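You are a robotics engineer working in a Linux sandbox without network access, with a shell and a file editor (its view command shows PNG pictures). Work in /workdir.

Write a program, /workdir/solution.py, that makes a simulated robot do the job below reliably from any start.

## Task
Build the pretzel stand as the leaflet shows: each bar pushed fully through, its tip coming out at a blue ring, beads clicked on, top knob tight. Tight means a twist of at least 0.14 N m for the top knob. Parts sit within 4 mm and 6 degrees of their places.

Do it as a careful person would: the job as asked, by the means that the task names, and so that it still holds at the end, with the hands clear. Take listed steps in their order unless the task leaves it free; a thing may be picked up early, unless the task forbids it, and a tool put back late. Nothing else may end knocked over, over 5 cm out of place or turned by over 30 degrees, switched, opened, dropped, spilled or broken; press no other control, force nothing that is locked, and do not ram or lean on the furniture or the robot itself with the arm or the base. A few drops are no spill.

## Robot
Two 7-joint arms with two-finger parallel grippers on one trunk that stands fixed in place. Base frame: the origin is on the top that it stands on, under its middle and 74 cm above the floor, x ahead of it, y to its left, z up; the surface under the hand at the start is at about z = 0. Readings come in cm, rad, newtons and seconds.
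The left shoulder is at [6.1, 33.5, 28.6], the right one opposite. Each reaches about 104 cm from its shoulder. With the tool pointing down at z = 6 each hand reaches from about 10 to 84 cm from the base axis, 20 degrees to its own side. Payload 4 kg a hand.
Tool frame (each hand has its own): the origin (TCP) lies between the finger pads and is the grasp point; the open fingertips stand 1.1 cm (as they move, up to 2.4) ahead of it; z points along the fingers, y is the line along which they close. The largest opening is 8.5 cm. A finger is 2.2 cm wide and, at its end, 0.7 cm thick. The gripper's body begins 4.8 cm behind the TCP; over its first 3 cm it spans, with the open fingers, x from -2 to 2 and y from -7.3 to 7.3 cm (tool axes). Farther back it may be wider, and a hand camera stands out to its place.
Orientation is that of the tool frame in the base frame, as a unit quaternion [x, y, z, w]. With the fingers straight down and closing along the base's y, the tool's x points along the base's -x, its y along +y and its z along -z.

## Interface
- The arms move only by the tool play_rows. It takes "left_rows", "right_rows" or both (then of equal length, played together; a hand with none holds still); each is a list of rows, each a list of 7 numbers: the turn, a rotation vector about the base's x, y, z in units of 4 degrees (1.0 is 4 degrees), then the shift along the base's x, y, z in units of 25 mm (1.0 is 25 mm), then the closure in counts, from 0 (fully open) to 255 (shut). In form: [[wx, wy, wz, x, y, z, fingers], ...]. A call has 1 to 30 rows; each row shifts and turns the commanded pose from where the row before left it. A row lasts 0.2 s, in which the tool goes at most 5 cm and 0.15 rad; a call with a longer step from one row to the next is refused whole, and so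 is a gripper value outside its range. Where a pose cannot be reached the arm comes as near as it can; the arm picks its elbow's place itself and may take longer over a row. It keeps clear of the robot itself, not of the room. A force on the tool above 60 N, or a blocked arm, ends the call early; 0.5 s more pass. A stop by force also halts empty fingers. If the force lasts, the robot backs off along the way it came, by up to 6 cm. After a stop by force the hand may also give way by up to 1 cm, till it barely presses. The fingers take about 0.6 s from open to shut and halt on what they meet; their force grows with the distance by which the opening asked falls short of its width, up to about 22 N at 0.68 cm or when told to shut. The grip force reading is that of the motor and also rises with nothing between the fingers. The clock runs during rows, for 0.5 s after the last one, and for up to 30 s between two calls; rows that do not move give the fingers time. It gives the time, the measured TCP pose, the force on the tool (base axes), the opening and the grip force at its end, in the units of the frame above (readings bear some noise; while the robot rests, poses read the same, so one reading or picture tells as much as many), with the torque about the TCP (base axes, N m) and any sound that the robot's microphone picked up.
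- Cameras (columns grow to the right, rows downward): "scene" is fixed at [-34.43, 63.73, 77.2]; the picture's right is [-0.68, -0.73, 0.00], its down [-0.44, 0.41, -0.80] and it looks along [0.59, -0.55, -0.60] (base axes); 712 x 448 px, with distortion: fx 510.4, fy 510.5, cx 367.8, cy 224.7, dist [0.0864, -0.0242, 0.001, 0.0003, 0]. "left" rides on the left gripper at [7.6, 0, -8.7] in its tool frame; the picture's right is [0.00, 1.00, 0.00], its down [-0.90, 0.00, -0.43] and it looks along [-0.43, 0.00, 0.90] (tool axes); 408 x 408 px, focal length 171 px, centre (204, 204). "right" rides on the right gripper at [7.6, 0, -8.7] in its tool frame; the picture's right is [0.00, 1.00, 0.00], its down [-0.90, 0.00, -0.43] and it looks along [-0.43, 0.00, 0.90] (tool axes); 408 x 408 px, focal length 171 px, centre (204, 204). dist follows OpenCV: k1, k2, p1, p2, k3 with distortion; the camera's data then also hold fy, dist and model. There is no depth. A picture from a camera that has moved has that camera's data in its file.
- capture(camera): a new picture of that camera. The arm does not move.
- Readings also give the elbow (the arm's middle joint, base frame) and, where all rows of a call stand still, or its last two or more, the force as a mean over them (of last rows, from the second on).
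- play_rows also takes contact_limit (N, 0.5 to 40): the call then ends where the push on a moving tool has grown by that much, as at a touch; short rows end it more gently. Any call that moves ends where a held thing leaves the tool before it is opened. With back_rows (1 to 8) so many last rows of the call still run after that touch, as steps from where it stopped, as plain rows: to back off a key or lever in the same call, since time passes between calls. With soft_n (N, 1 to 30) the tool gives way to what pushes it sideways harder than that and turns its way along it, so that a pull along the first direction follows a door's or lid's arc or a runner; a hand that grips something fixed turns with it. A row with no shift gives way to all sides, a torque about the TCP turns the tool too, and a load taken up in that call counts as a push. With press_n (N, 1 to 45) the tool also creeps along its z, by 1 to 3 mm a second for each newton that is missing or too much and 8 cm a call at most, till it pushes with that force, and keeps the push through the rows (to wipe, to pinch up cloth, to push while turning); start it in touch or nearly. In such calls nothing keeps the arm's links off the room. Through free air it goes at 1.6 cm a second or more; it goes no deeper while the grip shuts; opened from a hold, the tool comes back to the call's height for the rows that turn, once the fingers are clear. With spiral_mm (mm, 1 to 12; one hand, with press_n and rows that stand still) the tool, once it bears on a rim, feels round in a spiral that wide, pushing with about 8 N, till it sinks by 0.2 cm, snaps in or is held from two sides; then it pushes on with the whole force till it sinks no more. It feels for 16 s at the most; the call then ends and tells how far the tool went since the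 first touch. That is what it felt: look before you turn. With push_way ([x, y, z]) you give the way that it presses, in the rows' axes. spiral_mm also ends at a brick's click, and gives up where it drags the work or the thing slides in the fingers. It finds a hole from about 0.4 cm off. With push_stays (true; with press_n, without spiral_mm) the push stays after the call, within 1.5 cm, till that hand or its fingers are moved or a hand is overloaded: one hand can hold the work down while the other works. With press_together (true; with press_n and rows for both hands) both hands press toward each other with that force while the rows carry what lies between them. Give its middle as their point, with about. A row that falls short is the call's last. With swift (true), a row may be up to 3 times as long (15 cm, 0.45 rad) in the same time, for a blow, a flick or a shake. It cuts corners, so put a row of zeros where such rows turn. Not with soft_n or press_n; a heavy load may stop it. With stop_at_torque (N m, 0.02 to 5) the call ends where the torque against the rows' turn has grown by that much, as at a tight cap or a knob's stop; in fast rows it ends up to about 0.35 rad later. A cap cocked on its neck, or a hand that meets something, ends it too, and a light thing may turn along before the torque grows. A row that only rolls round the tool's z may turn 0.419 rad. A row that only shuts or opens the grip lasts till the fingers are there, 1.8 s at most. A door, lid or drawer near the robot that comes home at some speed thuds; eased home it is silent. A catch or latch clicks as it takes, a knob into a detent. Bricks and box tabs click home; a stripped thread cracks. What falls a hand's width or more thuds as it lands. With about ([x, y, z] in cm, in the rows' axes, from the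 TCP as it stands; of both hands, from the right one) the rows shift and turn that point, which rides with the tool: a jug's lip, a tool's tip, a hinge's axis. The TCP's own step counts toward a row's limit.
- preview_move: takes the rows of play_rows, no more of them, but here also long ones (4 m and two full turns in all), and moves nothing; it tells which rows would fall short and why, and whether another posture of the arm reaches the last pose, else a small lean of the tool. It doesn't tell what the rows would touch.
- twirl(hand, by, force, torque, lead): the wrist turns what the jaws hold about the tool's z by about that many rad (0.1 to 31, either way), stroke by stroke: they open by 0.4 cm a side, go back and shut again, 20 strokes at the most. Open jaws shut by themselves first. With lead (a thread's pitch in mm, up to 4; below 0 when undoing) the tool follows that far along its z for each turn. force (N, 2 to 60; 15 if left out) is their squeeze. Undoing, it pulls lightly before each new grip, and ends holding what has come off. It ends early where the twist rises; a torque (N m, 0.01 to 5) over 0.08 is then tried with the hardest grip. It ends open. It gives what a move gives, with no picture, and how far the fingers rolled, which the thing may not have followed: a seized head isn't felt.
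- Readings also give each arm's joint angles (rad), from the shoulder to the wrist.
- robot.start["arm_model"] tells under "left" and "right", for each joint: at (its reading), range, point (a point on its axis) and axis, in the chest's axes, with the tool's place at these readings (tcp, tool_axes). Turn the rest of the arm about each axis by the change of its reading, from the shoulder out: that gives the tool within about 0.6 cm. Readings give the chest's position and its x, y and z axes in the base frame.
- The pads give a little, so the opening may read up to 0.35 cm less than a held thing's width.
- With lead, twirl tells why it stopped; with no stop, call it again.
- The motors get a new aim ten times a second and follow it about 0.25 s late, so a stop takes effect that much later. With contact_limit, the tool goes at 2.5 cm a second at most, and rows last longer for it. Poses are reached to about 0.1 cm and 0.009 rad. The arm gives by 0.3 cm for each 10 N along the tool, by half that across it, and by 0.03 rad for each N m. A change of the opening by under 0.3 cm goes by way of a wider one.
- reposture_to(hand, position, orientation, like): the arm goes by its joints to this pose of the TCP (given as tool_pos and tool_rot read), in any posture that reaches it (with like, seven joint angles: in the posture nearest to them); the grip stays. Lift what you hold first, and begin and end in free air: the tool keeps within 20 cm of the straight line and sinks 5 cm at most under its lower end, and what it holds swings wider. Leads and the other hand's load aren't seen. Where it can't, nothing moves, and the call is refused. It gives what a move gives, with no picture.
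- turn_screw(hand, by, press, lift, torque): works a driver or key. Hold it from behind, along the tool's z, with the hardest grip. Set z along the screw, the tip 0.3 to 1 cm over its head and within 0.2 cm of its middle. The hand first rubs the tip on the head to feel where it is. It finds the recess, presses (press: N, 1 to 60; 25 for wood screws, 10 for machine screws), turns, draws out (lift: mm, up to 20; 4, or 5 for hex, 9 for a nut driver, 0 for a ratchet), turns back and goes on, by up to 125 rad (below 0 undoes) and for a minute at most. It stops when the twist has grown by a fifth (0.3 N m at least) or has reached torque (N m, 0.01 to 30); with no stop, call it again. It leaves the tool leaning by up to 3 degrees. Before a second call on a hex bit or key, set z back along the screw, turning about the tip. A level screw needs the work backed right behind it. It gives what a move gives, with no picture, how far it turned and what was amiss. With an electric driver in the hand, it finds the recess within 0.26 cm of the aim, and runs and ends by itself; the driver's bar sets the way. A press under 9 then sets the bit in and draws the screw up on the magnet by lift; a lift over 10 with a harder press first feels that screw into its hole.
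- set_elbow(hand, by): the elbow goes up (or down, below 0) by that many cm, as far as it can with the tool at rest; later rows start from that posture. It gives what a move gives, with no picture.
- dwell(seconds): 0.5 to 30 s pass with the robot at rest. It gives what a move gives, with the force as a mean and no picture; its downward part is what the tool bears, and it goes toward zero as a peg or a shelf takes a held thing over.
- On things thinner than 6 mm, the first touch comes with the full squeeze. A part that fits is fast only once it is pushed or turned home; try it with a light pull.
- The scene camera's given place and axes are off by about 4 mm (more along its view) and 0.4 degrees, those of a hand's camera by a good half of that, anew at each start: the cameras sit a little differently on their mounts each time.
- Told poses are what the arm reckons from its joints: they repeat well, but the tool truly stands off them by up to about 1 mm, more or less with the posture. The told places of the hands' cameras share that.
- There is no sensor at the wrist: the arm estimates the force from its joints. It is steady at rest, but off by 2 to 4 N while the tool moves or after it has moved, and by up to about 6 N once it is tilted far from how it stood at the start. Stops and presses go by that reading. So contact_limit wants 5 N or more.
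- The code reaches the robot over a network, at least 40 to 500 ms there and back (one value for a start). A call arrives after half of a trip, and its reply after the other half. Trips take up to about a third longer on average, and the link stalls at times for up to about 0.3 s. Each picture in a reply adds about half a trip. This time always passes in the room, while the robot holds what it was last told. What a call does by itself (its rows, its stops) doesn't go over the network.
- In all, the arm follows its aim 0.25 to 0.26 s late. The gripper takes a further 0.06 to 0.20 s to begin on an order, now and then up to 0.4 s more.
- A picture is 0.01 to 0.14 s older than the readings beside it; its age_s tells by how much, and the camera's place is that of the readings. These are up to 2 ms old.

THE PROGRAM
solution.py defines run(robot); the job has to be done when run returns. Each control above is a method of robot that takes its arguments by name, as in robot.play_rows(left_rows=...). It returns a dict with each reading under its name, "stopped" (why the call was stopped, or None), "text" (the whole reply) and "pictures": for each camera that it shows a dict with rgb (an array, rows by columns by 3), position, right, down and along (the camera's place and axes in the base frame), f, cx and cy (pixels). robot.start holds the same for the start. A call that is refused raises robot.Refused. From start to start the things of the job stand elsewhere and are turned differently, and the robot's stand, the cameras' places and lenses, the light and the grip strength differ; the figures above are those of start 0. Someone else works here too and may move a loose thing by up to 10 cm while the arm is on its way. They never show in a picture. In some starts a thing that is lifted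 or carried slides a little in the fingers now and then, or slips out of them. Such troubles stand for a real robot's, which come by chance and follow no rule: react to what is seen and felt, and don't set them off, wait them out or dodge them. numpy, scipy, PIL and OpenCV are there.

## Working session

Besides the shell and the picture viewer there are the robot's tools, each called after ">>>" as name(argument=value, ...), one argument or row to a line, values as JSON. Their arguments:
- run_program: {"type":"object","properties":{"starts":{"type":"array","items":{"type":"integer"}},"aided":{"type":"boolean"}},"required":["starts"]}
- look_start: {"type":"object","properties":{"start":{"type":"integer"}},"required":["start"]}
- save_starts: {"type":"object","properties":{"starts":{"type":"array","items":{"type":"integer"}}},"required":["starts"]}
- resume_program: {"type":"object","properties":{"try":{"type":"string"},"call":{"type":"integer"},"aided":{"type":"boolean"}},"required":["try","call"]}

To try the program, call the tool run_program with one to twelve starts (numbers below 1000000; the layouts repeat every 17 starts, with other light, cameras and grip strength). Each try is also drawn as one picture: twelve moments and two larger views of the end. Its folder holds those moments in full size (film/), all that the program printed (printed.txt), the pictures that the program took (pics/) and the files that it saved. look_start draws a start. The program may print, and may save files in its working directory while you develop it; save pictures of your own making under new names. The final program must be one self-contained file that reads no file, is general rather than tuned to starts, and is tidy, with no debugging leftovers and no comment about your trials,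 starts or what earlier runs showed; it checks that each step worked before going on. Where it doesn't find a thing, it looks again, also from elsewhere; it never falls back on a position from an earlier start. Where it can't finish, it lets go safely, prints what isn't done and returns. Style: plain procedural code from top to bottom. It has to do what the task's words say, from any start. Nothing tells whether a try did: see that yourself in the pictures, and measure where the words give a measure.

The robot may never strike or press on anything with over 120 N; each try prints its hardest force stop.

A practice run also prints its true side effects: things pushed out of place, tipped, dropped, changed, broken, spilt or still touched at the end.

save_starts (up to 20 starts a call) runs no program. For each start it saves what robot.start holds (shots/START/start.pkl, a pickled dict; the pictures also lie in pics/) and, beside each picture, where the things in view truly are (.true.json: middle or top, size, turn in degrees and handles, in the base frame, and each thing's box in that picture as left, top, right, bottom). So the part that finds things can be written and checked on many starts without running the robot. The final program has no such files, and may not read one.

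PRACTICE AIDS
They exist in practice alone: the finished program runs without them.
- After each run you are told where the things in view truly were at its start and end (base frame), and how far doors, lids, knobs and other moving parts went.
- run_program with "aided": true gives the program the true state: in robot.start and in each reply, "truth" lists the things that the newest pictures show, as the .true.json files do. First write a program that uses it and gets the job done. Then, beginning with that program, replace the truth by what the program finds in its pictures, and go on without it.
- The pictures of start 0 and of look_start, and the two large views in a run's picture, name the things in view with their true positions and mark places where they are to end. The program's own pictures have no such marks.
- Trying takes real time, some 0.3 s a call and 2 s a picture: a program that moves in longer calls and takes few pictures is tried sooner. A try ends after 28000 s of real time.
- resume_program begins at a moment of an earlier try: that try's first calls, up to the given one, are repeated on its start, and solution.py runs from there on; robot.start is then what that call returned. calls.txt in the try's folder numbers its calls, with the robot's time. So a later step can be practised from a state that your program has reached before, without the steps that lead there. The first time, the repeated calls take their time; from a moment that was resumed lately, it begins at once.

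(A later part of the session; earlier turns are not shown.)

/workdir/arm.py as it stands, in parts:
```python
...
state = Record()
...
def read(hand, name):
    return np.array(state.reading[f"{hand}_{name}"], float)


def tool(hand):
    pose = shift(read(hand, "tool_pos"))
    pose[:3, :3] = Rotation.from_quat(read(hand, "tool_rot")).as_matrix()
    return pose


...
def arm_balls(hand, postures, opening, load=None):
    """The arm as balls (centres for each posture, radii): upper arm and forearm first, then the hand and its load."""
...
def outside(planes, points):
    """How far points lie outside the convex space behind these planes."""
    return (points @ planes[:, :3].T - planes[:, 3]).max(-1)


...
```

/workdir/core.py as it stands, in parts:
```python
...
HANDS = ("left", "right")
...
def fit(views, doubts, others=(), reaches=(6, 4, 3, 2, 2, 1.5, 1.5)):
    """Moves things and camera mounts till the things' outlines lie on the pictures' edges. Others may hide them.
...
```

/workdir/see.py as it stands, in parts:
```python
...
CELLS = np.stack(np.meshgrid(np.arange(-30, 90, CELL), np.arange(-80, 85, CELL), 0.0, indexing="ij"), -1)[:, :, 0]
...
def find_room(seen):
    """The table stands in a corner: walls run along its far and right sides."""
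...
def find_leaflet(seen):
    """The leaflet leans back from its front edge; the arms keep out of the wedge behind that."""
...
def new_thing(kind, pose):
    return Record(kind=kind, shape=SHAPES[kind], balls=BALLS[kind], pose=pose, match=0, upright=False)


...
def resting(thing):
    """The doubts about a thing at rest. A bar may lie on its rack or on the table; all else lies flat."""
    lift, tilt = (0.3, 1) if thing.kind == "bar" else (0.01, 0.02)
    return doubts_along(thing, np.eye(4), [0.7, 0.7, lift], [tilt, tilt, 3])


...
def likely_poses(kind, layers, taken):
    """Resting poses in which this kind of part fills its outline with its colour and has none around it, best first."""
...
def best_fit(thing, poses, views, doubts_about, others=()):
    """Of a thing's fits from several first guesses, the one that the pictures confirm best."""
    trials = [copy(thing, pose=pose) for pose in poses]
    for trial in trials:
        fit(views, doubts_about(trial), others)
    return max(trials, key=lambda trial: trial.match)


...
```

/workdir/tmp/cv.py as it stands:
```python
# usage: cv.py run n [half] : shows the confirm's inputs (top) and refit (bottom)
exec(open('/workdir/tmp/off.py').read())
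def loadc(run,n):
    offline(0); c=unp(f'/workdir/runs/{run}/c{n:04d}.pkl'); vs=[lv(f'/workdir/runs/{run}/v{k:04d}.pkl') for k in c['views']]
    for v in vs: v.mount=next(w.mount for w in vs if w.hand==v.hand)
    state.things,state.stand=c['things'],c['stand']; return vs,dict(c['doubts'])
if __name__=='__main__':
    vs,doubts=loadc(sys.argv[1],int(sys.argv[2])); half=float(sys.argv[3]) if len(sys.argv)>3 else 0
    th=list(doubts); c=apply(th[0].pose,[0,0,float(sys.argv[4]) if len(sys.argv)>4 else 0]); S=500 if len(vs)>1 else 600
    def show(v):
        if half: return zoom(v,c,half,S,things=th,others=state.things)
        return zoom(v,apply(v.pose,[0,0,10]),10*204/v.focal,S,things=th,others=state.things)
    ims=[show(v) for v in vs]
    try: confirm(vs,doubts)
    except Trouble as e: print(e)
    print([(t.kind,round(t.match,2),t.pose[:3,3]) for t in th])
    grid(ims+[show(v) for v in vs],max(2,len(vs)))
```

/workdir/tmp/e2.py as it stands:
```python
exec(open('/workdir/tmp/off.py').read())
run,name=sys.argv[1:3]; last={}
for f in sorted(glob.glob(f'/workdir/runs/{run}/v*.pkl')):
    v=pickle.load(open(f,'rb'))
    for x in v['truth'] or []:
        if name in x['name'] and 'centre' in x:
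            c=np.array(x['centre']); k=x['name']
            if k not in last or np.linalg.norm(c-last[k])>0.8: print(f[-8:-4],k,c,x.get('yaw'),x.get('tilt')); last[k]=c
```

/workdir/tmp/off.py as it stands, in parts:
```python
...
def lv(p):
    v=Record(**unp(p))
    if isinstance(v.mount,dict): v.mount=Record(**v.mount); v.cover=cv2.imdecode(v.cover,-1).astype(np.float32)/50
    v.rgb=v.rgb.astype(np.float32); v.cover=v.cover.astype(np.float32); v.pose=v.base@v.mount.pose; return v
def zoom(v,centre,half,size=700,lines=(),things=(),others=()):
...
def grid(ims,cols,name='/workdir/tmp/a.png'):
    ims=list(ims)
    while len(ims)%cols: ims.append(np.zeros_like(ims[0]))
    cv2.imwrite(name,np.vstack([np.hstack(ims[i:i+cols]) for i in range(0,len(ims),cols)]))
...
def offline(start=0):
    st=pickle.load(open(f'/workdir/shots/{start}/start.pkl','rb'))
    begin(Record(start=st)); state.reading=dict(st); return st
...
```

```bash
cd /workdir && export OMP_NUM_THREADS=1 OPENBLAS_NUM_THREADS=1; python3 tmp/cv.py 030_start10 225; cut -c1-260 runs/030_start11/log.txt | grep -v "confirm set_post"
```

```text
the bar is not where it was expected
[('bar', np.float64(0.4), array([30.76, 22.1 , 13.31]))]
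4 == let_go t 4.8 cpu 1 real 12
4 == survey t 4.8 cpu 1 real 12
27   found True foot[16.4,-0.7,3.0]m0.91 post[45.2,-0.7,1.5]m0.75 bar[27.6,27.1,1.7]m0.89 bar[32.2,24.5,1.8]m0.94 bar[18.6,32.3,1.7]m0.97 bar[23.1,29.7,1.8]m0.96 knob[17.6,-28.4,1.8]m0.78 bead[29.1,-41.7,1.1]m0.93 bead[6.6,-20.7,1.1]m0.86 bead[22.6,-41.7,1.1]m
52   found True foot[16.4,-0.7,3.0]m0.99 post[45.2,-0.6,1.5]m0.81 bar[18.7,32.2,1.8]m0.98 bar[32.2,24.4,1.9]m0.99 bar[27.6,27.0,1.8]m0.92 bar[23.1,29.6,1.8]m0.98 knob[17.7,-28.5,1.8]m0.86 bead[22.7,-41.7,1.0]m0.94 bead[6.6,-20.7,1.1]m0.87 bead[29.2,-41.7,1.0]m
52 == set_post t 88.0 cpu 26 real 187
52 - shift_aside post t 88.0 cpu 26 real 187
56   confirm pick [56]  | post m1.00 [45.04 -0.58  1.51] d[0.   0.17 0.04] r[ 0.1  0.  -0. ] E[-0.15 -0.13  0.01]
64   confirm pick [64]  | post m0.99 [45.05 -0.63  7.54] d[ 0.01  0.04 -0.02] r[-0.3 -0.4  0.1] E[-0.11 -0.04 -0.03]
64 - put_down right t 113.8 cpu 26 real 230
69   confirm put_down [69]  | post m0.98 [ 21.52 -20.09   6.46] d[-0.02 -0.    0.  ] r[-0.  0. -0.] E[-0.03 -0.13 -0.04]
78   confirm pick [78]  | post m0.99 [ 21.66 -19.99   1.5 ] d[0.   0.07 0.03] r[-0.2  0.  -0. ] E[ 0.01 -0.13  0.  ]
86   confirm pick [86]  | post m0.90 [ 21.47 -20.06   7.38] d[-0.11  0.08 -0.12] r[0.1 1.  0.2] E[-0.18 -0.07  0.1 ]
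104   ! glide<set_post<build r F [-0.5, -0.4, 0.6] {'stopped': "stopped in row 12 (right hand): the force on the tool changed by as much as was asked; the commanded pose now lies on
108 == slide_stand t 196.5 cpu 31 real 442
108   site [37.2  4. ] 90 []
109 REFUSED reposture_to it found no way there; nothing moved {'hand': 'left', 'position': [38.29, 2.16, 23.21], 'like': [-0.13, 1.15, -1.19, 1.23, 0.1, 1.58, -1.43], 'orientation': [0.86, 0.24, -0.45, 0.08]}
117   confirm find_foot [117]  | foot m1.00 [16.31 -0.71  2.96] d[-0.09  0.08  0.  ] r[0. 0. 0.] E[-0.09 -0.11 -0.04]
127   confirm find_foot [127]  | foot m1.00 [36.83  4.01  2.96] d[-0.04  0.07  0.  ] r[ 0.  0. -0.] E[-0.07 -0.09 -0.04]
127 == build_level 0 t 236.0 cpu 33 real 520
127 - turn_stand 0 t 236.0 cpu 33 real 520
137 - set_bar 0 t 257.8 cpu 33 real 558
143   confirm pick [143]  | bar m0.99 [32.17 24.41  1.8 ] d[-0.15  0.01 -0.03] r[-0.   0.2 -0. ] E[ 0.11  0.1  -0.2 ]
151   confirm pick [151]  | bar m1.00 [32.17 24.28  7.65] d[-0.11  0.03  0.11] r[-0.   0.3  0. ] E[ 0.11 -0.03 -0.34]
159   confirm thread_bar [158, 159]  | bar m0.90 [36.81 20.58 13.69] d[ 0.2  -0.   -0.08] r[ 0.2 -0.9  0. ] E[ 0.11  0.05 -0.13] | post m0.93 [37.01  4.08  2.93] d[ 0.07 -0.18 -0.03] r[-0.1  0.  -0.1] E[ 0.09 -0.01 -0.12]
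164   confirm thread_bar [163, 164]  | bar m0.91 [37.04 18.38 13.48] d[0.02 0.   0.  ] r[ 0.  -0.1  0. ] E[ 0.04  0.05 -0.13] | post m0.93 [37.02  4.15  2.94] d[ 0.07 -0.01  0.01] r[-0.1 -0.1  0.3] E[ 0.08  0.03 -0.11]
176   confirm thread_bar [176]  | bar m1.00 [36.99 18.46 13.48] d[-0. -0.  0.] r[-0. -0.  0.] E[ 0.09  0.13 -0.12] | post m1.00 [37.07  4.19  2.94] d[ 0.03 -0.05 -0.  ] r[ 0.2  0.  -0. ] E[ 0.07 -0.03 -0.11]
184 - push_along left 6 t 334.0 cpu 35 real 738
195   ! glide<push_along<build_level l F [-0.4, -1.2, 0.6] {'stopped': "stopped in row 9 (left hand): the force on the tool changed by as much as was asked; the commanded pose now lies on t
204   confirm pick [204]  | bead m1.00 [ 29.04 -41.87   1.05] d[-0.13 -0.21 -0.  ] r[-0. -0.  0.] E[-0.26 -0.27 -0.05]
209   confirm pick [209]  | bead m0.96 [ 28.94 -41.96   7.04] d[-0.15  0.04 -0.05] r[ 0. -0. -0.] E[-0.26 -0.36 -0.06]
209 - set_bead bar bead t 382.2 cpu 35 real 869
211 REFUSED reposture_to it found no way there; nothing moved {'hand': 'right', 'position': [58.49, 5.49, 22.33], 'like': [0.58, 0.51, 0.06, 1.85, 1.39, -0.21, -0.86], 'orientation': [0.76, 0.5, 0.4, -0.09]}
220   confirm set_bead [216, 220]  | bar m0.82 [36.81  5.71 13.45] d[-0.    0.26 -0.04] r[-0.9  1.5 -0. ] E[-0.31  0.18 -0.03]
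222   confirm set_bead [222]  | bead m0.85 [36.63 -7.7  13.84] d[-0.02 -0.03 -0.09] r[-0. -0. -0.] E[-0.07  0.1  -0.46]
227   ! glide<set_bead<build_level r F [-1.4, -2.0, -1.3] {'stopped': "stopped in row 8 (right hand): the force on the tool changed by as much as was asked; the commanded pose now lies on 
229   confirm set_bead [229]  | bead m0.82 [36.66 -7.71 13.9 ] d[-0.02 -0.01 -0.  ] r[-0. -0. -0.] E[-0.14  0.19 -0.5 ]
232   ! glide<set_bead<build_level r F [-1.7, -1.4, -1.7] {'stopped': "stopped in row 10 (right hand): the force on the tool changed by as much as was asked; the commanded pose now lies on
234   confirm set_bead [234]  | bead m0.83 [36.54 -7.5  14.02] d[-0.05 -0.01 -0.01] r[-0. -0.  0.] E[-0.06  0.1  -0.58]
236   ! glide<set_bead<build_level r F [0.1, -1.9, -1.1] {'stopped': "stopped in row 10 (right hand): the force on the tool changed by as much as was asked; the commanded pose now lies on
240 - push_along right 20 t 429.4 cpu 36 real 981
257   confirm build_level [257]  | post m0.96 [36.98  3.81  3.06] d[-0.37  0.09  0.12] r[ 0.2  0.2 -1.9] E[0.02 0.04 0.01] | bar m0.95 [36.88  6.31 13.29] d[-0.14 -0.06 -0.6 ] r[-1.1 -0.2 -0. ] E[-0.25  0.18 -0.19] | bead m0.85 [36.55 -5.66 13.61] d[-0.12  0.1
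257 TROUBLE the bead has not clicked home ['build_level:1413']
257 == let_go t 461.2 cpu 37 real 1039
257 == survey t 461.2 cpu 37 real 1039
282   found True foot[37.1,3.8,3.0]m0.71 post[37.0,3.8,3.0]m0.82S bar[37.2,6.1,13.5]m0.93S bead[36.9,-5.5,13.7]m0.90S bar[27.7,27.1,1.8]m0.95 bar[18.7,32.3,1.7]m0.98 bar[23.1,29.7,1.8]m0.98 knob[17.6,-28.5,1.8]m0.92 bead[6.6,-20.7,1.0]m0.90 bead[22.7,-41.7,1.0
282 == build_level 0 t 507.0 cpu 57 real 1134
282 - turn_stand 0 t 507.0 cpu 57 real 1134
282 - set_bar 0 t 507.0 cpu 57 real 1134
289   confirm set_bar [289]  | post m0.92 [36.97  3.78  3.06] d[-0.06  0.03  0.08] r[ 0.1  0.4 -1.4] E[0.01 0.03 0.01] | bar m0.95 [36.74  6.34 13.16] d[-0.3   0.42 -0.28] r[-1.2  0.5 -0. ] E[-0.39  0.21 -0.32]
312 - push_along left 6 t 582.0 cpu 57 real 1290
324   ! glide<push_along<build_level l F [-0.4, -1.1, 1.1] {'stopped': "stopped in row 10 (left hand): the force on the tool changed by as much as was asked; the commanded pose now lies on 
327 - push_along right 20 t 615.5 cpu 58 real 1373
333   ! glide<push_along<build_level r F [-1.6, -14.9, 2.9] {'heard': 'snap'}
342   confirm build_level [342]  | post m0.89 [37.07  3.63  3.05] d[-0.14 -0.11 -0.01] r[ 0.1 -0.1 -0. ] E[-0.07 -0.04 -0.  ] | bar m0.97 [37.13  5.25 13.39] d[-0.17 -0.05  0.06] r[-0.1 -0.6  0. ] E[-0.12  0.03 -0.12] | bead m0.91 [36.55 -6.42 13.39] d[-0.21 -
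342 - secure t 643.2 cpu 58 real 1412
342 == build_level 1 t 643.2 cpu 58 real 1412
342 - turn_stand 1 t 643.2 cpu 58 real 1412
352 - set_bar 1 t 668.0 cpu 59 real 1454
356   confirm pick [356]  | bar m1.00 [27.6  27.02  1.79] d[-0.01  0.04  0.1 ] r[ 0.2 -0.5 -0. ] E[ 0.04  0.11 -0.2 ]
361   confirm pick [361]  | bar m1.00 [27.54 26.86  7.65] d[-0.11  0.01  0.19] r[-0.3  0.1 -0. ] E[-0.02 -0.04 -0.34]
373   confirm thread_bar [372, 373]  | bar m0.99 [37.19 20.23 17.64] d[ 0.12 -0.01 -0.12] r[ 0.2 -0.1  0. ] E[ 0.08  0.1  -0.06] | post m0.95 [37.18  3.75  2.99] d[-0.11 -0.12 -0.06] r[ 0.1  0.2 -0.1] E[ 0.14 -0.02 -0.06]
378   confirm thread_bar [377, 378]  | bar m0.94 [37.25 18.07 17.45] d[0.02 0.   0.01] r[ 0.   0.2 -0. ] E[0.04 0.14 0.06] | post m0.95 [37.18  3.81  3.  ] d[ 0.   -0.06  0.01] r[ 0.  -0.   0.1] E[ 0.14  0.04 -0.05]
392   confirm thread_bar [392]  | bar m1.00 [37.22 18.08 17.49] d[-0.  0. -0.] r[-0.1 -0.  -0. ] E[ 0.12  0.05 -0.  ] | post m0.98 [37.25  3.72  3.  ] d[-0.07  0.09  0.  ] r[ 0.1 -0.1 -0. ] E[ 0.13 -0.04 -0.05]
398 - push_along left 6 t 751.9 cpu 61 real 1646
408   ! glide<push_along<build_level l F [-0.5, 0.2, 0.8] {'stopped': "stopped in row 10 (left hand): the force on the tool changed by as much as was asked; the commanded pose now lies on 
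417   confirm pick [417]  | bead m0.94 [ 24.62 -29.27   1.05] d[-0.03 -0.17 -0.  ] r[ 0. -0.  0.] E[-0.08 -0.27 -0.05]
425   confirm pick [425]  | bead m0.98 [ 24.6  -29.44   7.08] d[-0.21 -0.03 -0.02] r[ 0. -0.  0.] E[-0.1  -0.44 -0.02]
425 - set_bead bar bead t 802.1 cpu 61 real 1773
428 REFUSED reposture_to it found no way there; nothing moved {'hand': 'right', 'position': [51.61, -22.51, 5.58], 'like': [-0.25, 0.81, -0.09, 1.86, 2.23, -0.79, -0.42], 'orientation': [0.6, 0.73, 0.27, -0.18]}
437   confirm set_bead [433, 437]  | bar m0.74 [37.03  5.24 17.48] d[-0.01  0.22  0.04] r[ 0.   1.5 -0. ] E[-0.18  0.11  0.01]
439   confirm set_bead [439]  | bead m0.85 [36.99 -8.2  17.77] d[-0.1   0.   -0.07] r[-0. -0. -0.] E[-0.11  0.1  -0.53]
442   ! glide<set_bead<build_level r F [-0.6, -2.1, -2.6] {'stopped': "stopped in row 10 (right hand): the force on the tool changed by as much as was asked; the commanded pose now lies on
444   confirm set_bead [444]  | bead m0.88 [36.97 -7.93 17.9 ] d[-0.07  0.   -0.01] r[-0. -0. -0.] E[-0.13  0.07 -0.5 ]
449   ! glide<set_bead<build_level r F [-0.2, -1.4, -1.8] {'stopped': "stopped in row 11 (right hand): the force on the tool changed by as much as was asked; the commanded pose now lies on
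450   ! glide<set_bead<build_level r F [-0.2, -2.8, -2.1] {'stopped': "stopped in row 7 (right hand): the force on the tool changed by as much as was asked; the commanded pose now lies on 
452   ! open_to<set_bead<build_level r F [-0.3, -1.2, -1.8] {'heard': 'thud'}
453 - push_along right 20 t 847.9 cpu 63 real 1883
470   confirm build_level [470]  | post m0.90 [37.19  3.6   2.98] d[ 0.06  0.12 -0.02] r[ 0.1  0.5 -0.9] E[-0.03 -0.04 -0.07] | bar m0.89 [36.96  5.91 17.24] d[-0.22  0.06 -0.68] r[-3.8 -2.1  0. ] E[-0.3  -0.22 -0.26] | bead m0.12 [36.84 -6.39 17.98] d[0.14 0.
470 TROUBLE the bead is not where it was expected ['build_level:1411', 'confirm:1571', 'confirm:930']
470 STOPPED
470 END t 884.4 cpu 64 real 1943 troubles 2
```

View /workdir/tmp/a.png

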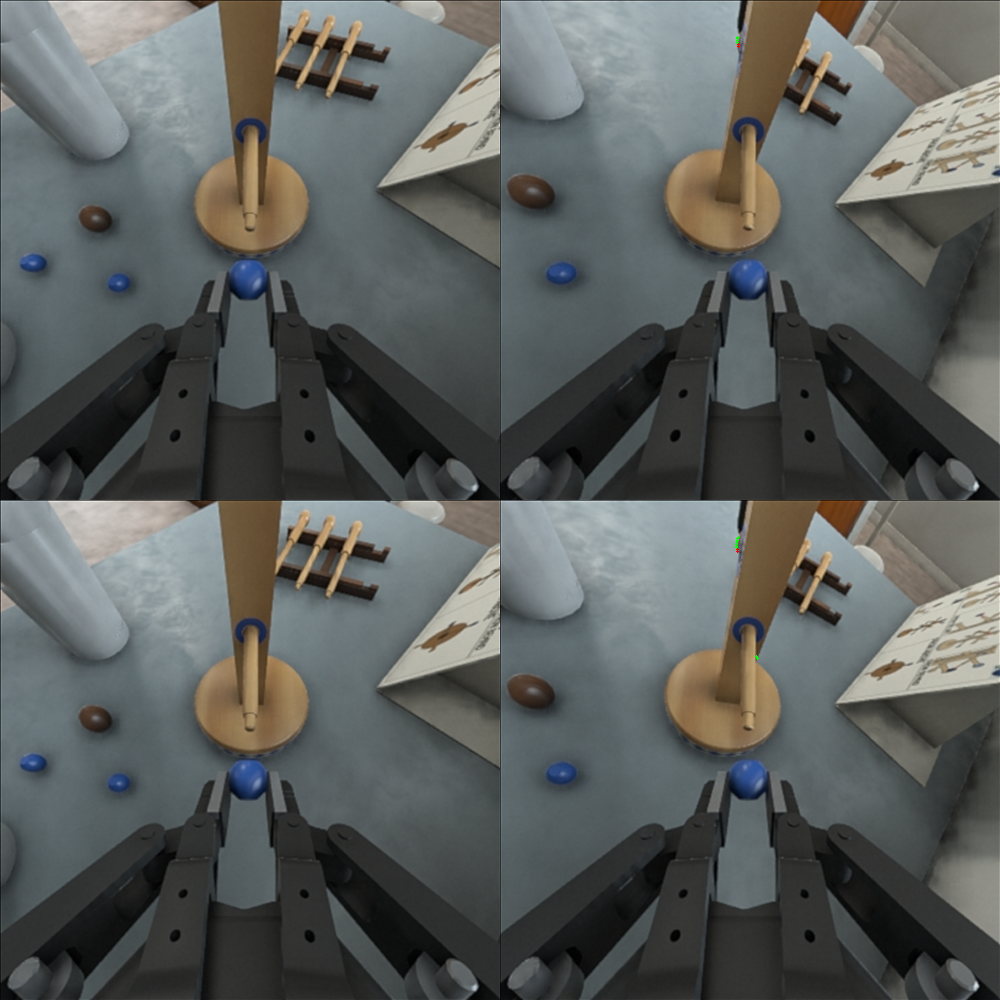

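```bash
cd /workdir && awk '($1>=180 && $1<=200) || ($1>=220 && $1<=252) || ($1>=322 && $1<=336) || ($1>=394 && $1<=412)|| ($1>=438 && $1<=464)' runs/030_start11/calls.log | sed -e 's/ q \[[^]]*\]//' -e 's/ T \[[^]]*\]//' -e "s/{'contact_limit': /L/" -e 's/(right hand).*//' -e 's/(left hand).*//' | grep -v try_to_go | cut -c1-170; python3 tmp/e2.py 030_start11 "bar" | tail -22
```

```text
180 glide<move<settle l 321.4 [37.03, 20.62, 14.56] F [-0.1, -1.1, -0.3] op 1.48 L15} 
181 glide<thread_bar<set_bar l 324.3 [37.02, 17.43, 14.61] F [1.0, -0.1, -0.8] op 1.48 L7} 
182 glide<set_bar<build_level l 329.8 [37.05, 8.36, 14.57] F [-0.8, 6.9, 0.1] op 1.48 L9} 
183 open_to<set_bar<build_level l 330.9 [36.97, 8.08, 14.57] F [0.6, 1.1, -0.6] op 3.04  
184 glide<withdraw<set_bar l 334.0 [36.98, 12.37, 18.82] F [0.6, -0.3, -0.1] op 3.04 L15} 
185 open_to<push_along<build_level l 335.3 [36.96, 12.37, 18.81] F [1.0, -0.4, -0.3] op 0.0  
192 glide<move<settle l 355.3 [37.0, 17.19, 14.72] F [-0.6, 0.5, -0.5] op 0.0 L15} 
193 glide<move<settle l 356.2 [37.03, 17.28, 14.59] F [0.1, -0.1, 0.0] op 0.0 L15} 
194 glide<move<settle l 357.2 [37.07, 17.21, 14.7] F [-0.9, -0.8, -0.4] op 0.0 L15} 
195 glide<push_along<build_level l 359.8 [37.07, 16.28, 14.7] F [-0.4, -1.2, 0.6] op 0.0 L6} {'stopped': "stopped in row 9 
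196 glide<build_level<build l 360.7 [37.08, 16.49, 14.68] F [-0.2, -1.2, 1.1] op 0.0  
197 open_to<build_level<build r 362.0 [36.98, 2.66, 16.97] F [-0.4, 0.6, -0.9] op 5.57  
198 glide<withdraw<build_level r 365.1 [36.98, -1.56, 21.27] F [-1.9, -1.1, -2.5] op 5.57 L15} 
199 open_to<pick<fetch r 366.2 [36.96, -1.56, 21.26] F [-1.4, -1.2, -2.6] op 3.95  
221 glide<move<set_bead r 404.6 [36.62, -9.47, 14.94] F [-1.6, -0.7, -1.1] op 2.28  
223 glide<move<settle r 406.0 [36.65, -9.15, 14.85] F [-0.9, -0.9, -2.8] op 2.28 L15} 
224 glide<move<settle r 406.9 [36.58, -9.06, 14.96] F [-1.5, -0.7, -0.9] op 2.28 L15} 
225 glide<move<settle r 407.8 [36.58, -9.07, 14.8] F [0.4, -0.9, -0.7] op 2.28 L15} 
226 glide<move<settle r 408.7 [36.66, -9.13, 14.95] F [-2.5, -0.5, -1.6] op 2.28 L15} 
227 glide<set_bead<build_level r 411.0 [36.68, -8.32, 14.92] F [-1.4, -2.0, -1.3] op 2.28 L6} {'stopped': "stopped in row 8 
228 glide<set_bead<build_level r 411.9 [36.65, -9.47, 15.03] F [-0.3, 0.1, -2.5] op 2.28  
230 glide<move<settle r 413.1 [36.61, -9.16, 15.08] F [0.4, -1.3, -1.0] op 2.28 L15} 
231 glide<move<settle r 414.1 [36.59, -9.05, 15.19] F [-2.0, -1.4, -2.0] op 2.28 L15} 
232 glide<set_bead<build_level r 416.7 [36.59, -8.07, 15.22] F [-1.7, -1.4, -1.7] op 2.28 L6} {'stopped': "stopped in row 10 
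233 glide<set_bead<build_level r 417.6 [36.5, -9.27, 15.19] F [-0.4, 0.1, -2.3] op 2.28  
235 glide<move<settle r 418.9 [36.64, -9.12, 14.73] F [-0.5, -0.8, 0.2] op 2.28 L15} 
236 glide<set_bead<build_level r 421.6 [36.66, -7.97, 14.74] F [0.1, -1.9, -1.1] op 2.28 L6} {'stopped': "stopped in row 10 
237 glide<set_bead<build_level r 423.8 [36.76, -7.49, 14.69] F [-2.0, -10.3, -0.1] op 2.28 L10} 
238 glide<set_bead<build_level r 425.1 [36.69, -7.56, 14.69] F [-1.9, 0.7, -3.0] op 2.28  
239 open_to<set_bead<build_level r 426.3 [36.69, -7.56, 14.69] F [-1.1, 1.0, -2.3] op 4.01  
240 glide<withdraw<set_bead r 429.4 [36.57, -11.69, 19.03] F [0.3, -0.8, -1.9] op 4.01 L15} 
241 open_to<push_along<build_level r 430.7 [36.56, -11.68, 19.03] F [0.2, -1.2, -2.1] op 0.0  
244 glide<move<settle r 439.4 [36.54, -8.7, 14.89] F [1.2, 0.6, -1.0] op 0.0 L15} 
245 glide<move<settle r 440.3 [36.68, -8.73, 15.1] F [0.2, 0.3, -0.2] op 0.0 L15} 
246 glide<move<settle r 441.5 [36.62, -8.65, 14.96] F [-0.3, -0.8, 1.3] op 0.0 L15} 
247 glide<move<settle r 442.4 [36.65, -8.75, 15.06] F [0.6, 0.9, -0.9] op 0.0 L15} 
248 glide<push_along<build_level r 445.8 [36.63, -7.2, 14.89] F [-0.8, -11.4, 2.7] op 0.0 L20} 
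249 glide<build_level<build r 446.9 [36.64, -9.1, 14.87] F [-1.5, 0.6, 0.1] op 0.0  
250 glide<build_level<build l 447.9 [37.03, 16.74, 14.68] F [-0.7, 1.5, 0.7] op 0.0  
251 glide<build_level<build l 449.1 [37.01, 19.23, 14.66] F [1.5, -0.3, 1.5] op 0.0  
322 glide<move<settle l 606.4 [37.72, 16.79, 14.7] F [-0.6, 0.2, -0.6] op 0.0 L15} 
323 glide<move<settle l 607.3 [37.64, 16.85, 14.71] F [-0.8, -0.8, -0.4] op 0.0 L15} 
324 glide<push_along<build_level l 610.2 [37.63, 15.85, 14.72] F [-0.4, -1.1, 1.1] op 0.0 L6} {'stopped': "stopped in row 10 
325 glide<build_level<build l 611.1 [37.65, 16.07, 14.74] F [-0.3, -2.4, 0.7] op 0.0  
326 open_to<build_level<build r 612.4 [37.02, 2.29, 17.03] F [-2.8, 0.1, -1.0] op 5.57  
327 glide<withdraw<build_level r 615.5 [36.84, -1.9, 21.35] F [-0.6, -1.4, -1.0] op 5.57 L15} 
328 open_to<push_along<build_level r 616.8 [36.77, -1.9, 21.32] F [-0.8, -0.3, -2.2] op 0.0  
332 glide<move<settle r 624.6 [36.35, -9.08, 14.77] F [-0.5, 0.7, 0.1] op 0.0 L15} 
333 glide<push_along<build_level r 628.1 [36.58, -7.84, 14.78] F [-1.6, -14.9, 2.9] op 0.0 L20} {'heard': 'snap'}
334 glide<build_level<build r 629.2 [36.44, -9.62, 14.77] F [-0.2, 1.4, -0.2] op 0.0  
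335 glide<build_level<build l 630.1 [37.61, 15.89, 14.71] F [0.3, -0.6, 0.5] op 0.0  
336 glide<build_level<build l 631.2 [37.74, 18.48, 14.68] F [-0.8, -1.2, 0.4] op 0.0  
394 glide<move<settle l 739.1 [37.34, 20.4, 18.61] F [0.6, 1.2, -0.8] op 1.48 L15} 
395 glide<thread_bar<set_bar l 742.0 [37.34, 17.2, 18.66] F [-0.5, 1.0, 1.8] op 1.48 L7} 
396 glide<set_bar<build_level l 747.5 [37.34, 8.13, 18.71] F [-4.0, 7.4, 1.9] op 1.48 L9} 
397 open_to<set_bar<build_level l 748.8 [37.35, 7.84, 18.57] F [0.6, 0.5, -0.1] op 3.04  
398 glide<withdraw<set_bar l 751.9 [37.35, 12.15, 22.84] F [0.9, 0.4, 0.0] op 3.04 L15} 
399 open_to<push_along<build_level l 753.0 [37.32, 12.13, 22.84] F [1.0, 0.8, -0.2] op 0.0  
407 glide<move<settle l 774.3 [37.31, 16.77, 18.65] F [0.2, -0.5, 1.5] op 0.0 L15} 
408 glide<push_along<build_level l 777.1 [37.31, 15.94, 18.65] F [-0.5, 0.2, 0.8] op 0.0 L6} {'stopped': "stopped in row 10 
409 glide<build_level<build l 778.0 [37.36, 16.14, 18.63] F [-0.1, -0.6, 1.1] op 0.0  
410 open_to<build_level<build r 779.2 [37.13, 2.48, 21.07] F [-0.7, -0.5, -1.2] op 5.57  
411 glide<withdraw<build_level r 782.4 [37.07, -1.78, 25.37] F [0.1, -1.7, -1.1] op 5.57 L15} 
412 open_to<pick<fetch r 783.6 [37.04, -1.77, 25.28] F [0.5, -1.8, -1.9] op 3.95  
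438 glide<move<set_bead r 827.1 [37.01, -9.81, 19.03] F [-1.3, 0.0, -2.4] op 2.2  
440 glide<move<settle r 828.4 [36.89, -9.45, 19.12] F [-0.6, -2.1, -2.1] op 2.2 L15} 
441 glide<move<settle r 829.3 [36.97, -9.38, 19.1] F [0.0, -2.0, -0.9] op 2.2 L15} 
442 glide<set_bead<build_level r 832.0 [37.04, -8.35, 19.18] F [-0.6, -2.1, -2.6] op 2.2 L6} {'stopped': "stopped in row 10 
443 glide<set_bead<build_level r 832.9 [37.02, -9.55, 19.22] F [-1.1, -0.6, -1.0] op 2.2  
445 glide<move<settle r 834.2 [37.0, -9.41, 19.42] F [-1.8, 0.7, -2.7] op 2.2 L15} 
446 glide<move<settle r 835.1 [36.91, -9.41, 19.46] F [-1.6, -0.4, -2.3] op 2.2 L15} 
447 glide<move<settle r 836.0 [36.91, -9.4, 19.46] F [-1.4, 0.1, -1.9] op 2.2 L15} 
448 glide<move<settle r 836.9 [37.04, -9.42, 19.45] F [-2.6, -1.0, -2.7] op 2.2 L15} 
449 glide<set_bead<build_level r 839.9 [37.08, -8.18, 19.46] F [-0.2, -1.4, -1.8] op 2.2 L6} {'stopped': "stopped in row 11 
450 glide<set_bead<build_level r 842.2 [37.07, -7.76, 19.47] F [-0.2, -2.8, -2.1] op 2.2 L10} {'stopped': "stopped in row 7 
451 glide<set_bead<build_level r 843.5 [37.01, -8.23, 19.49] F [-0.3, -1.5, -2.0] op 2.2  
452 open_to<set_bead<build_level r 844.8 [37.01, -8.23, 19.48] F [-0.3, -1.2, -1.8] op 3.95  {'heard': 'thud'}
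453 glide<withdraw<set_bead r 847.9 [37.01, -12.37, 23.86] F [0.3, -2.0, -0.9] op 3.95 L15} 
454 open_to<push_along<build_level r 849.2 [37.01, -12.36, 23.84] F [0.0, -0.8, -0.9] op 0.0  
460 glide<move<settle r 865.4 [36.91, -9.14, 19.17] F [-0.4, -0.8, -0.5] op 0.0 L15} 
461 glide<push_along<build_level r 868.9 [36.94, -7.21, 18.98] F [-0.5, -0.1, -0.2] op 0.0 L20} 
462 glide<build_level<build r 869.9 [36.98, -9.76, 19.04] F [0.3, 0.6, -1.3] op 0.0  
463 glide<build_level<build l 870.8 [37.32, 16.8, 18.56] F [-0.2, -1.2, 0.1] op 0.0  
464 glide<build_level<build l 871.9 [37.32, 19.33, 18.63] F [0.6, -1.5, 0.6] op 0.0  
0425 hanging bar [37.2  4.2 17.5] -8.0 88
0425 hanging bar [36.6  3.6 13.5] 89.0 90
0433 hanging bar [18.  31.2  2. ] 150.0 90
0433 hanging bar [22.5 28.6  2. ] -30.0 90
0433 hanging bar [37.2  4.2 17.5] -8.0 88
0433 hanging bar [36.6  3.6 13.5] 89.0 90
0437 hanging bar [18.  31.2  2. ] 150.0 90
0437 hanging bar [22.5 28.6  2. ] -30.0 90
0437 hanging bar [37.2  4.2 17.5] -8.0 88
0437 hanging bar [36.6  3.6 13.5] 89.0 90
0439 hanging bar [18.  31.2  2. ] 150.0 90
0439 hanging bar [22.5 28.6  2. ] -30.0 90
0439 hanging bar [37.2  4.2 17.5] -8.0 88
0439 hanging bar [36.6  3.6 13.5] 89.0 90
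0444 hanging bar [18.  31.2  2. ] 150.0 90
0444 hanging bar [22.5 28.6  2. ] -30.0 90
0444 hanging bar [37.2  4.6 17.5] -8.0 88
0444 hanging bar [36.6  3.7 13.5] 89.0 90
0470 hanging bar [18.  31.2  2. ] 150.0 90
0470 hanging bar [22.5 28.6  2. ] -30.0 90
0470 hanging bar [37.2  5.2 17.5] -24.0 88
0470 hanging bar [36.6  3.7 13.5] 89.0 90
```

```bash
cd /workdir && export OMP_NUM_THREADS=1 OPENBLAS_NUM_THREADS=1; cat > tmp/e3.py <<'E'
exec(open('/workdir/tmp/off.py').read())
offline(3)
for n in (73,78,82):
    v=lv(f'/workdir/runs/030_start3/v{n:04d}.pkl'); state.reading=v.reading
    A=[arm_balls(h,read(h,'joint angles')[None],read(h,'opening')) for h in HANDS]
    D=cdist(A[0][0][0],A[1][0][0])-A[0][1][:,None]-A[1][1]
    i,j=np.unravel_index(D.argmin(),D.shape); print(n,round(D.min(),1),i,j,A[0][0][0][i],A[1][0][0][j],tool('left')[:3,3],tool('right')[:3,3])
offline(8)
vs=[lv(f) for f in sorted(glob.glob('/workdir/runs/030_start8/v*.pkl'))[:12]]
for v in vs: v.mount=state.mount[v.hand]
layers=cache(partial(shares,vs))
ims=[cv2.resize(v.rgb[...,::-1].astype(np.uint8),(330,330)) for v in vs[2:8]]
for c in('warm','table','light'): ims.append(cv2.resize(np.dstack([np.nan_to_num(layers(3)[c],nan=.2)*255]*3).astype(np.uint8)[::-1,::-1],(330,330)))
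grid(ims,3); print(state.table_tone)
E
python3 tmp/e3.py
```

```text
73 3.2 13 18 [26.84 -0.93 20.1 ] [22.65 -4.18 24.95] [20.63 -0.12 18.23] [17.41 -7.49 20.43]
78 0.2 12 18 [24.55 -2.61 18.14] [22.84 -4.54 20.57] [20.68 -0.12 18.27] [17.51 -7.67 16.15]
82 1.0 12 18 [24.55 -2.65 17.98] [22.88 -4.61 21.4 ] [20.74 -0.07 18.05] [17.52 -7.72 16.95]
{'left': np.float32(-0.16408062), 'right': np.float32(-0.07261896)}
```

View /workdir/tmp/a.png

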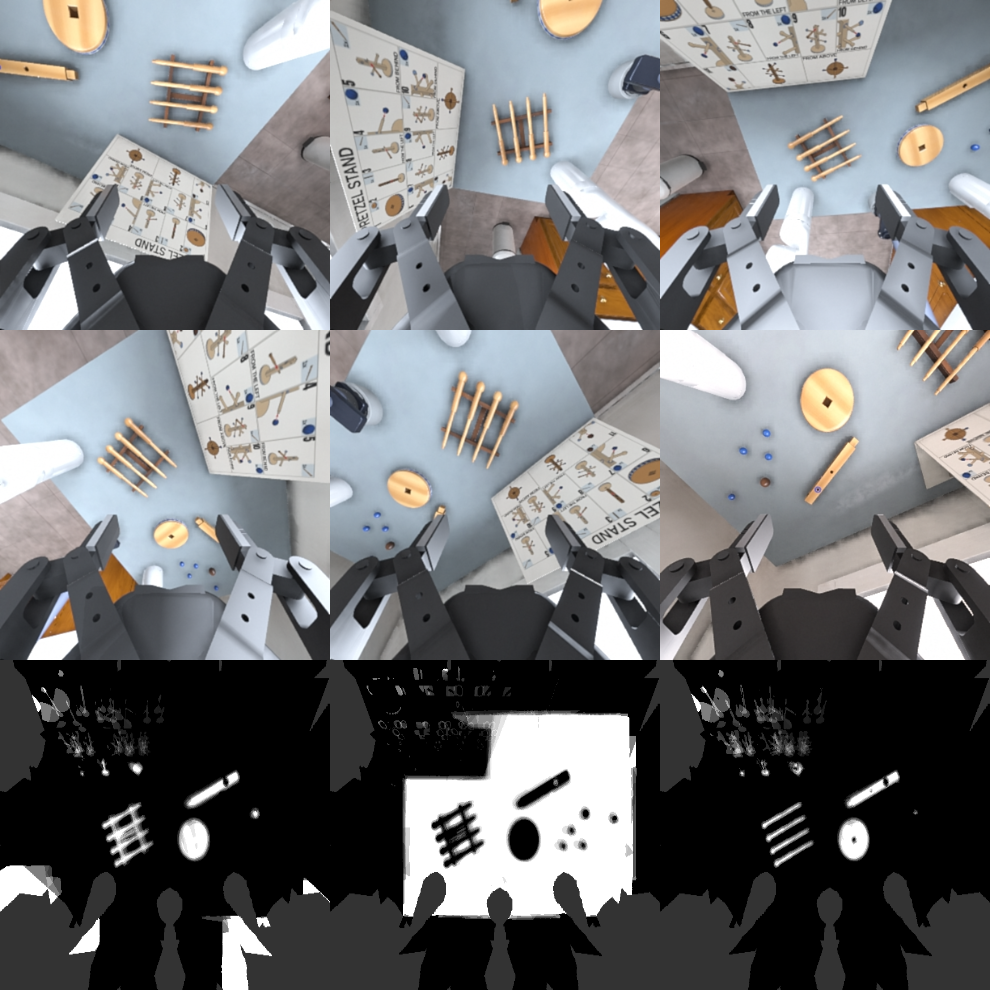

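```bash
cd /workdir && export OMP_NUM_THREADS=1 OPENBLAS_NUM_THREADS=1; cat > tmp/e4.py <<'E'
exec(open('/workdir/tmp/off.py').read())
offline(8)
vs=[lv(f) for f in sorted(glob.glob('/workdir/runs/030_start8/v*.pkl'))[:12]]
for v in vs: v.mount=state.mount[v.hand]
vs=vs[2:]
layers=cache(partial(shares,vs)); find_room(layers(0)); find_leaflet(layers(0))
taken = (outside(state.table, CELLS) > 0) | (outside(state.leaflet, CELLS) < 0)
print([x for v in vs for x in v.truth if 'foot' in x['name']][:1])
pose=next(likely_poses('foot',layers,taken)); print(pose[:3,3])
t=best_fit(new_thing('foot',pose),[pose],vs,resting); print(t.match,t.pose[:3,3])
grid([zoom(v,t.pose[:3,3],10,330,things=[t]) for v in vs[:9]],3)
for h in HANDS:
    t=best_fit(new_thing('foot',pose),[pose],[v for v in vs if v.hand==h],resting); print(h,t.match,t.pose[:3,3])
t=new_thing('foot',pose); fit(vs,{**resting(t),**{state.mount[h]:[0.3]*6 for h in HANDS}}); print(t.match,t.pose[:3,3],[(state.mount[h].pose[:3,3],Rotation.from_matrix(state.mount[h].pose[:3,:3]).as_rotvec(degrees=True)) for h in HANDS])
E
python3 tmp/e4.py
```

```text
[{'name': 'round foot', 'centre': [24.4, -12.2, 1.5], 'size': [15.0, 15.0, 3.0], 'yaw': 25.0, 'tilt': 0, 'foot_top_z': [0.0, 3.0]}]
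[ 24.6 -12.2   3. ]
0.4703196347031963 [ 24.51 -12.15   3.  ]
left 0.5432937181663837 [ 24.56 -12.07   3.  ]
right 0.4346629986244842 [ 24.14 -12.13   3.  ]
0.9566539923954372 [ 24.4  -12.35   3.  ] [(array([-0.13,  0.08, -0.02]), array([-0.28, -0.17,  0.12])), (array([0.18, 0.02, 0.56]), array([-0.23,  0.26, -0.6 ]))]
```

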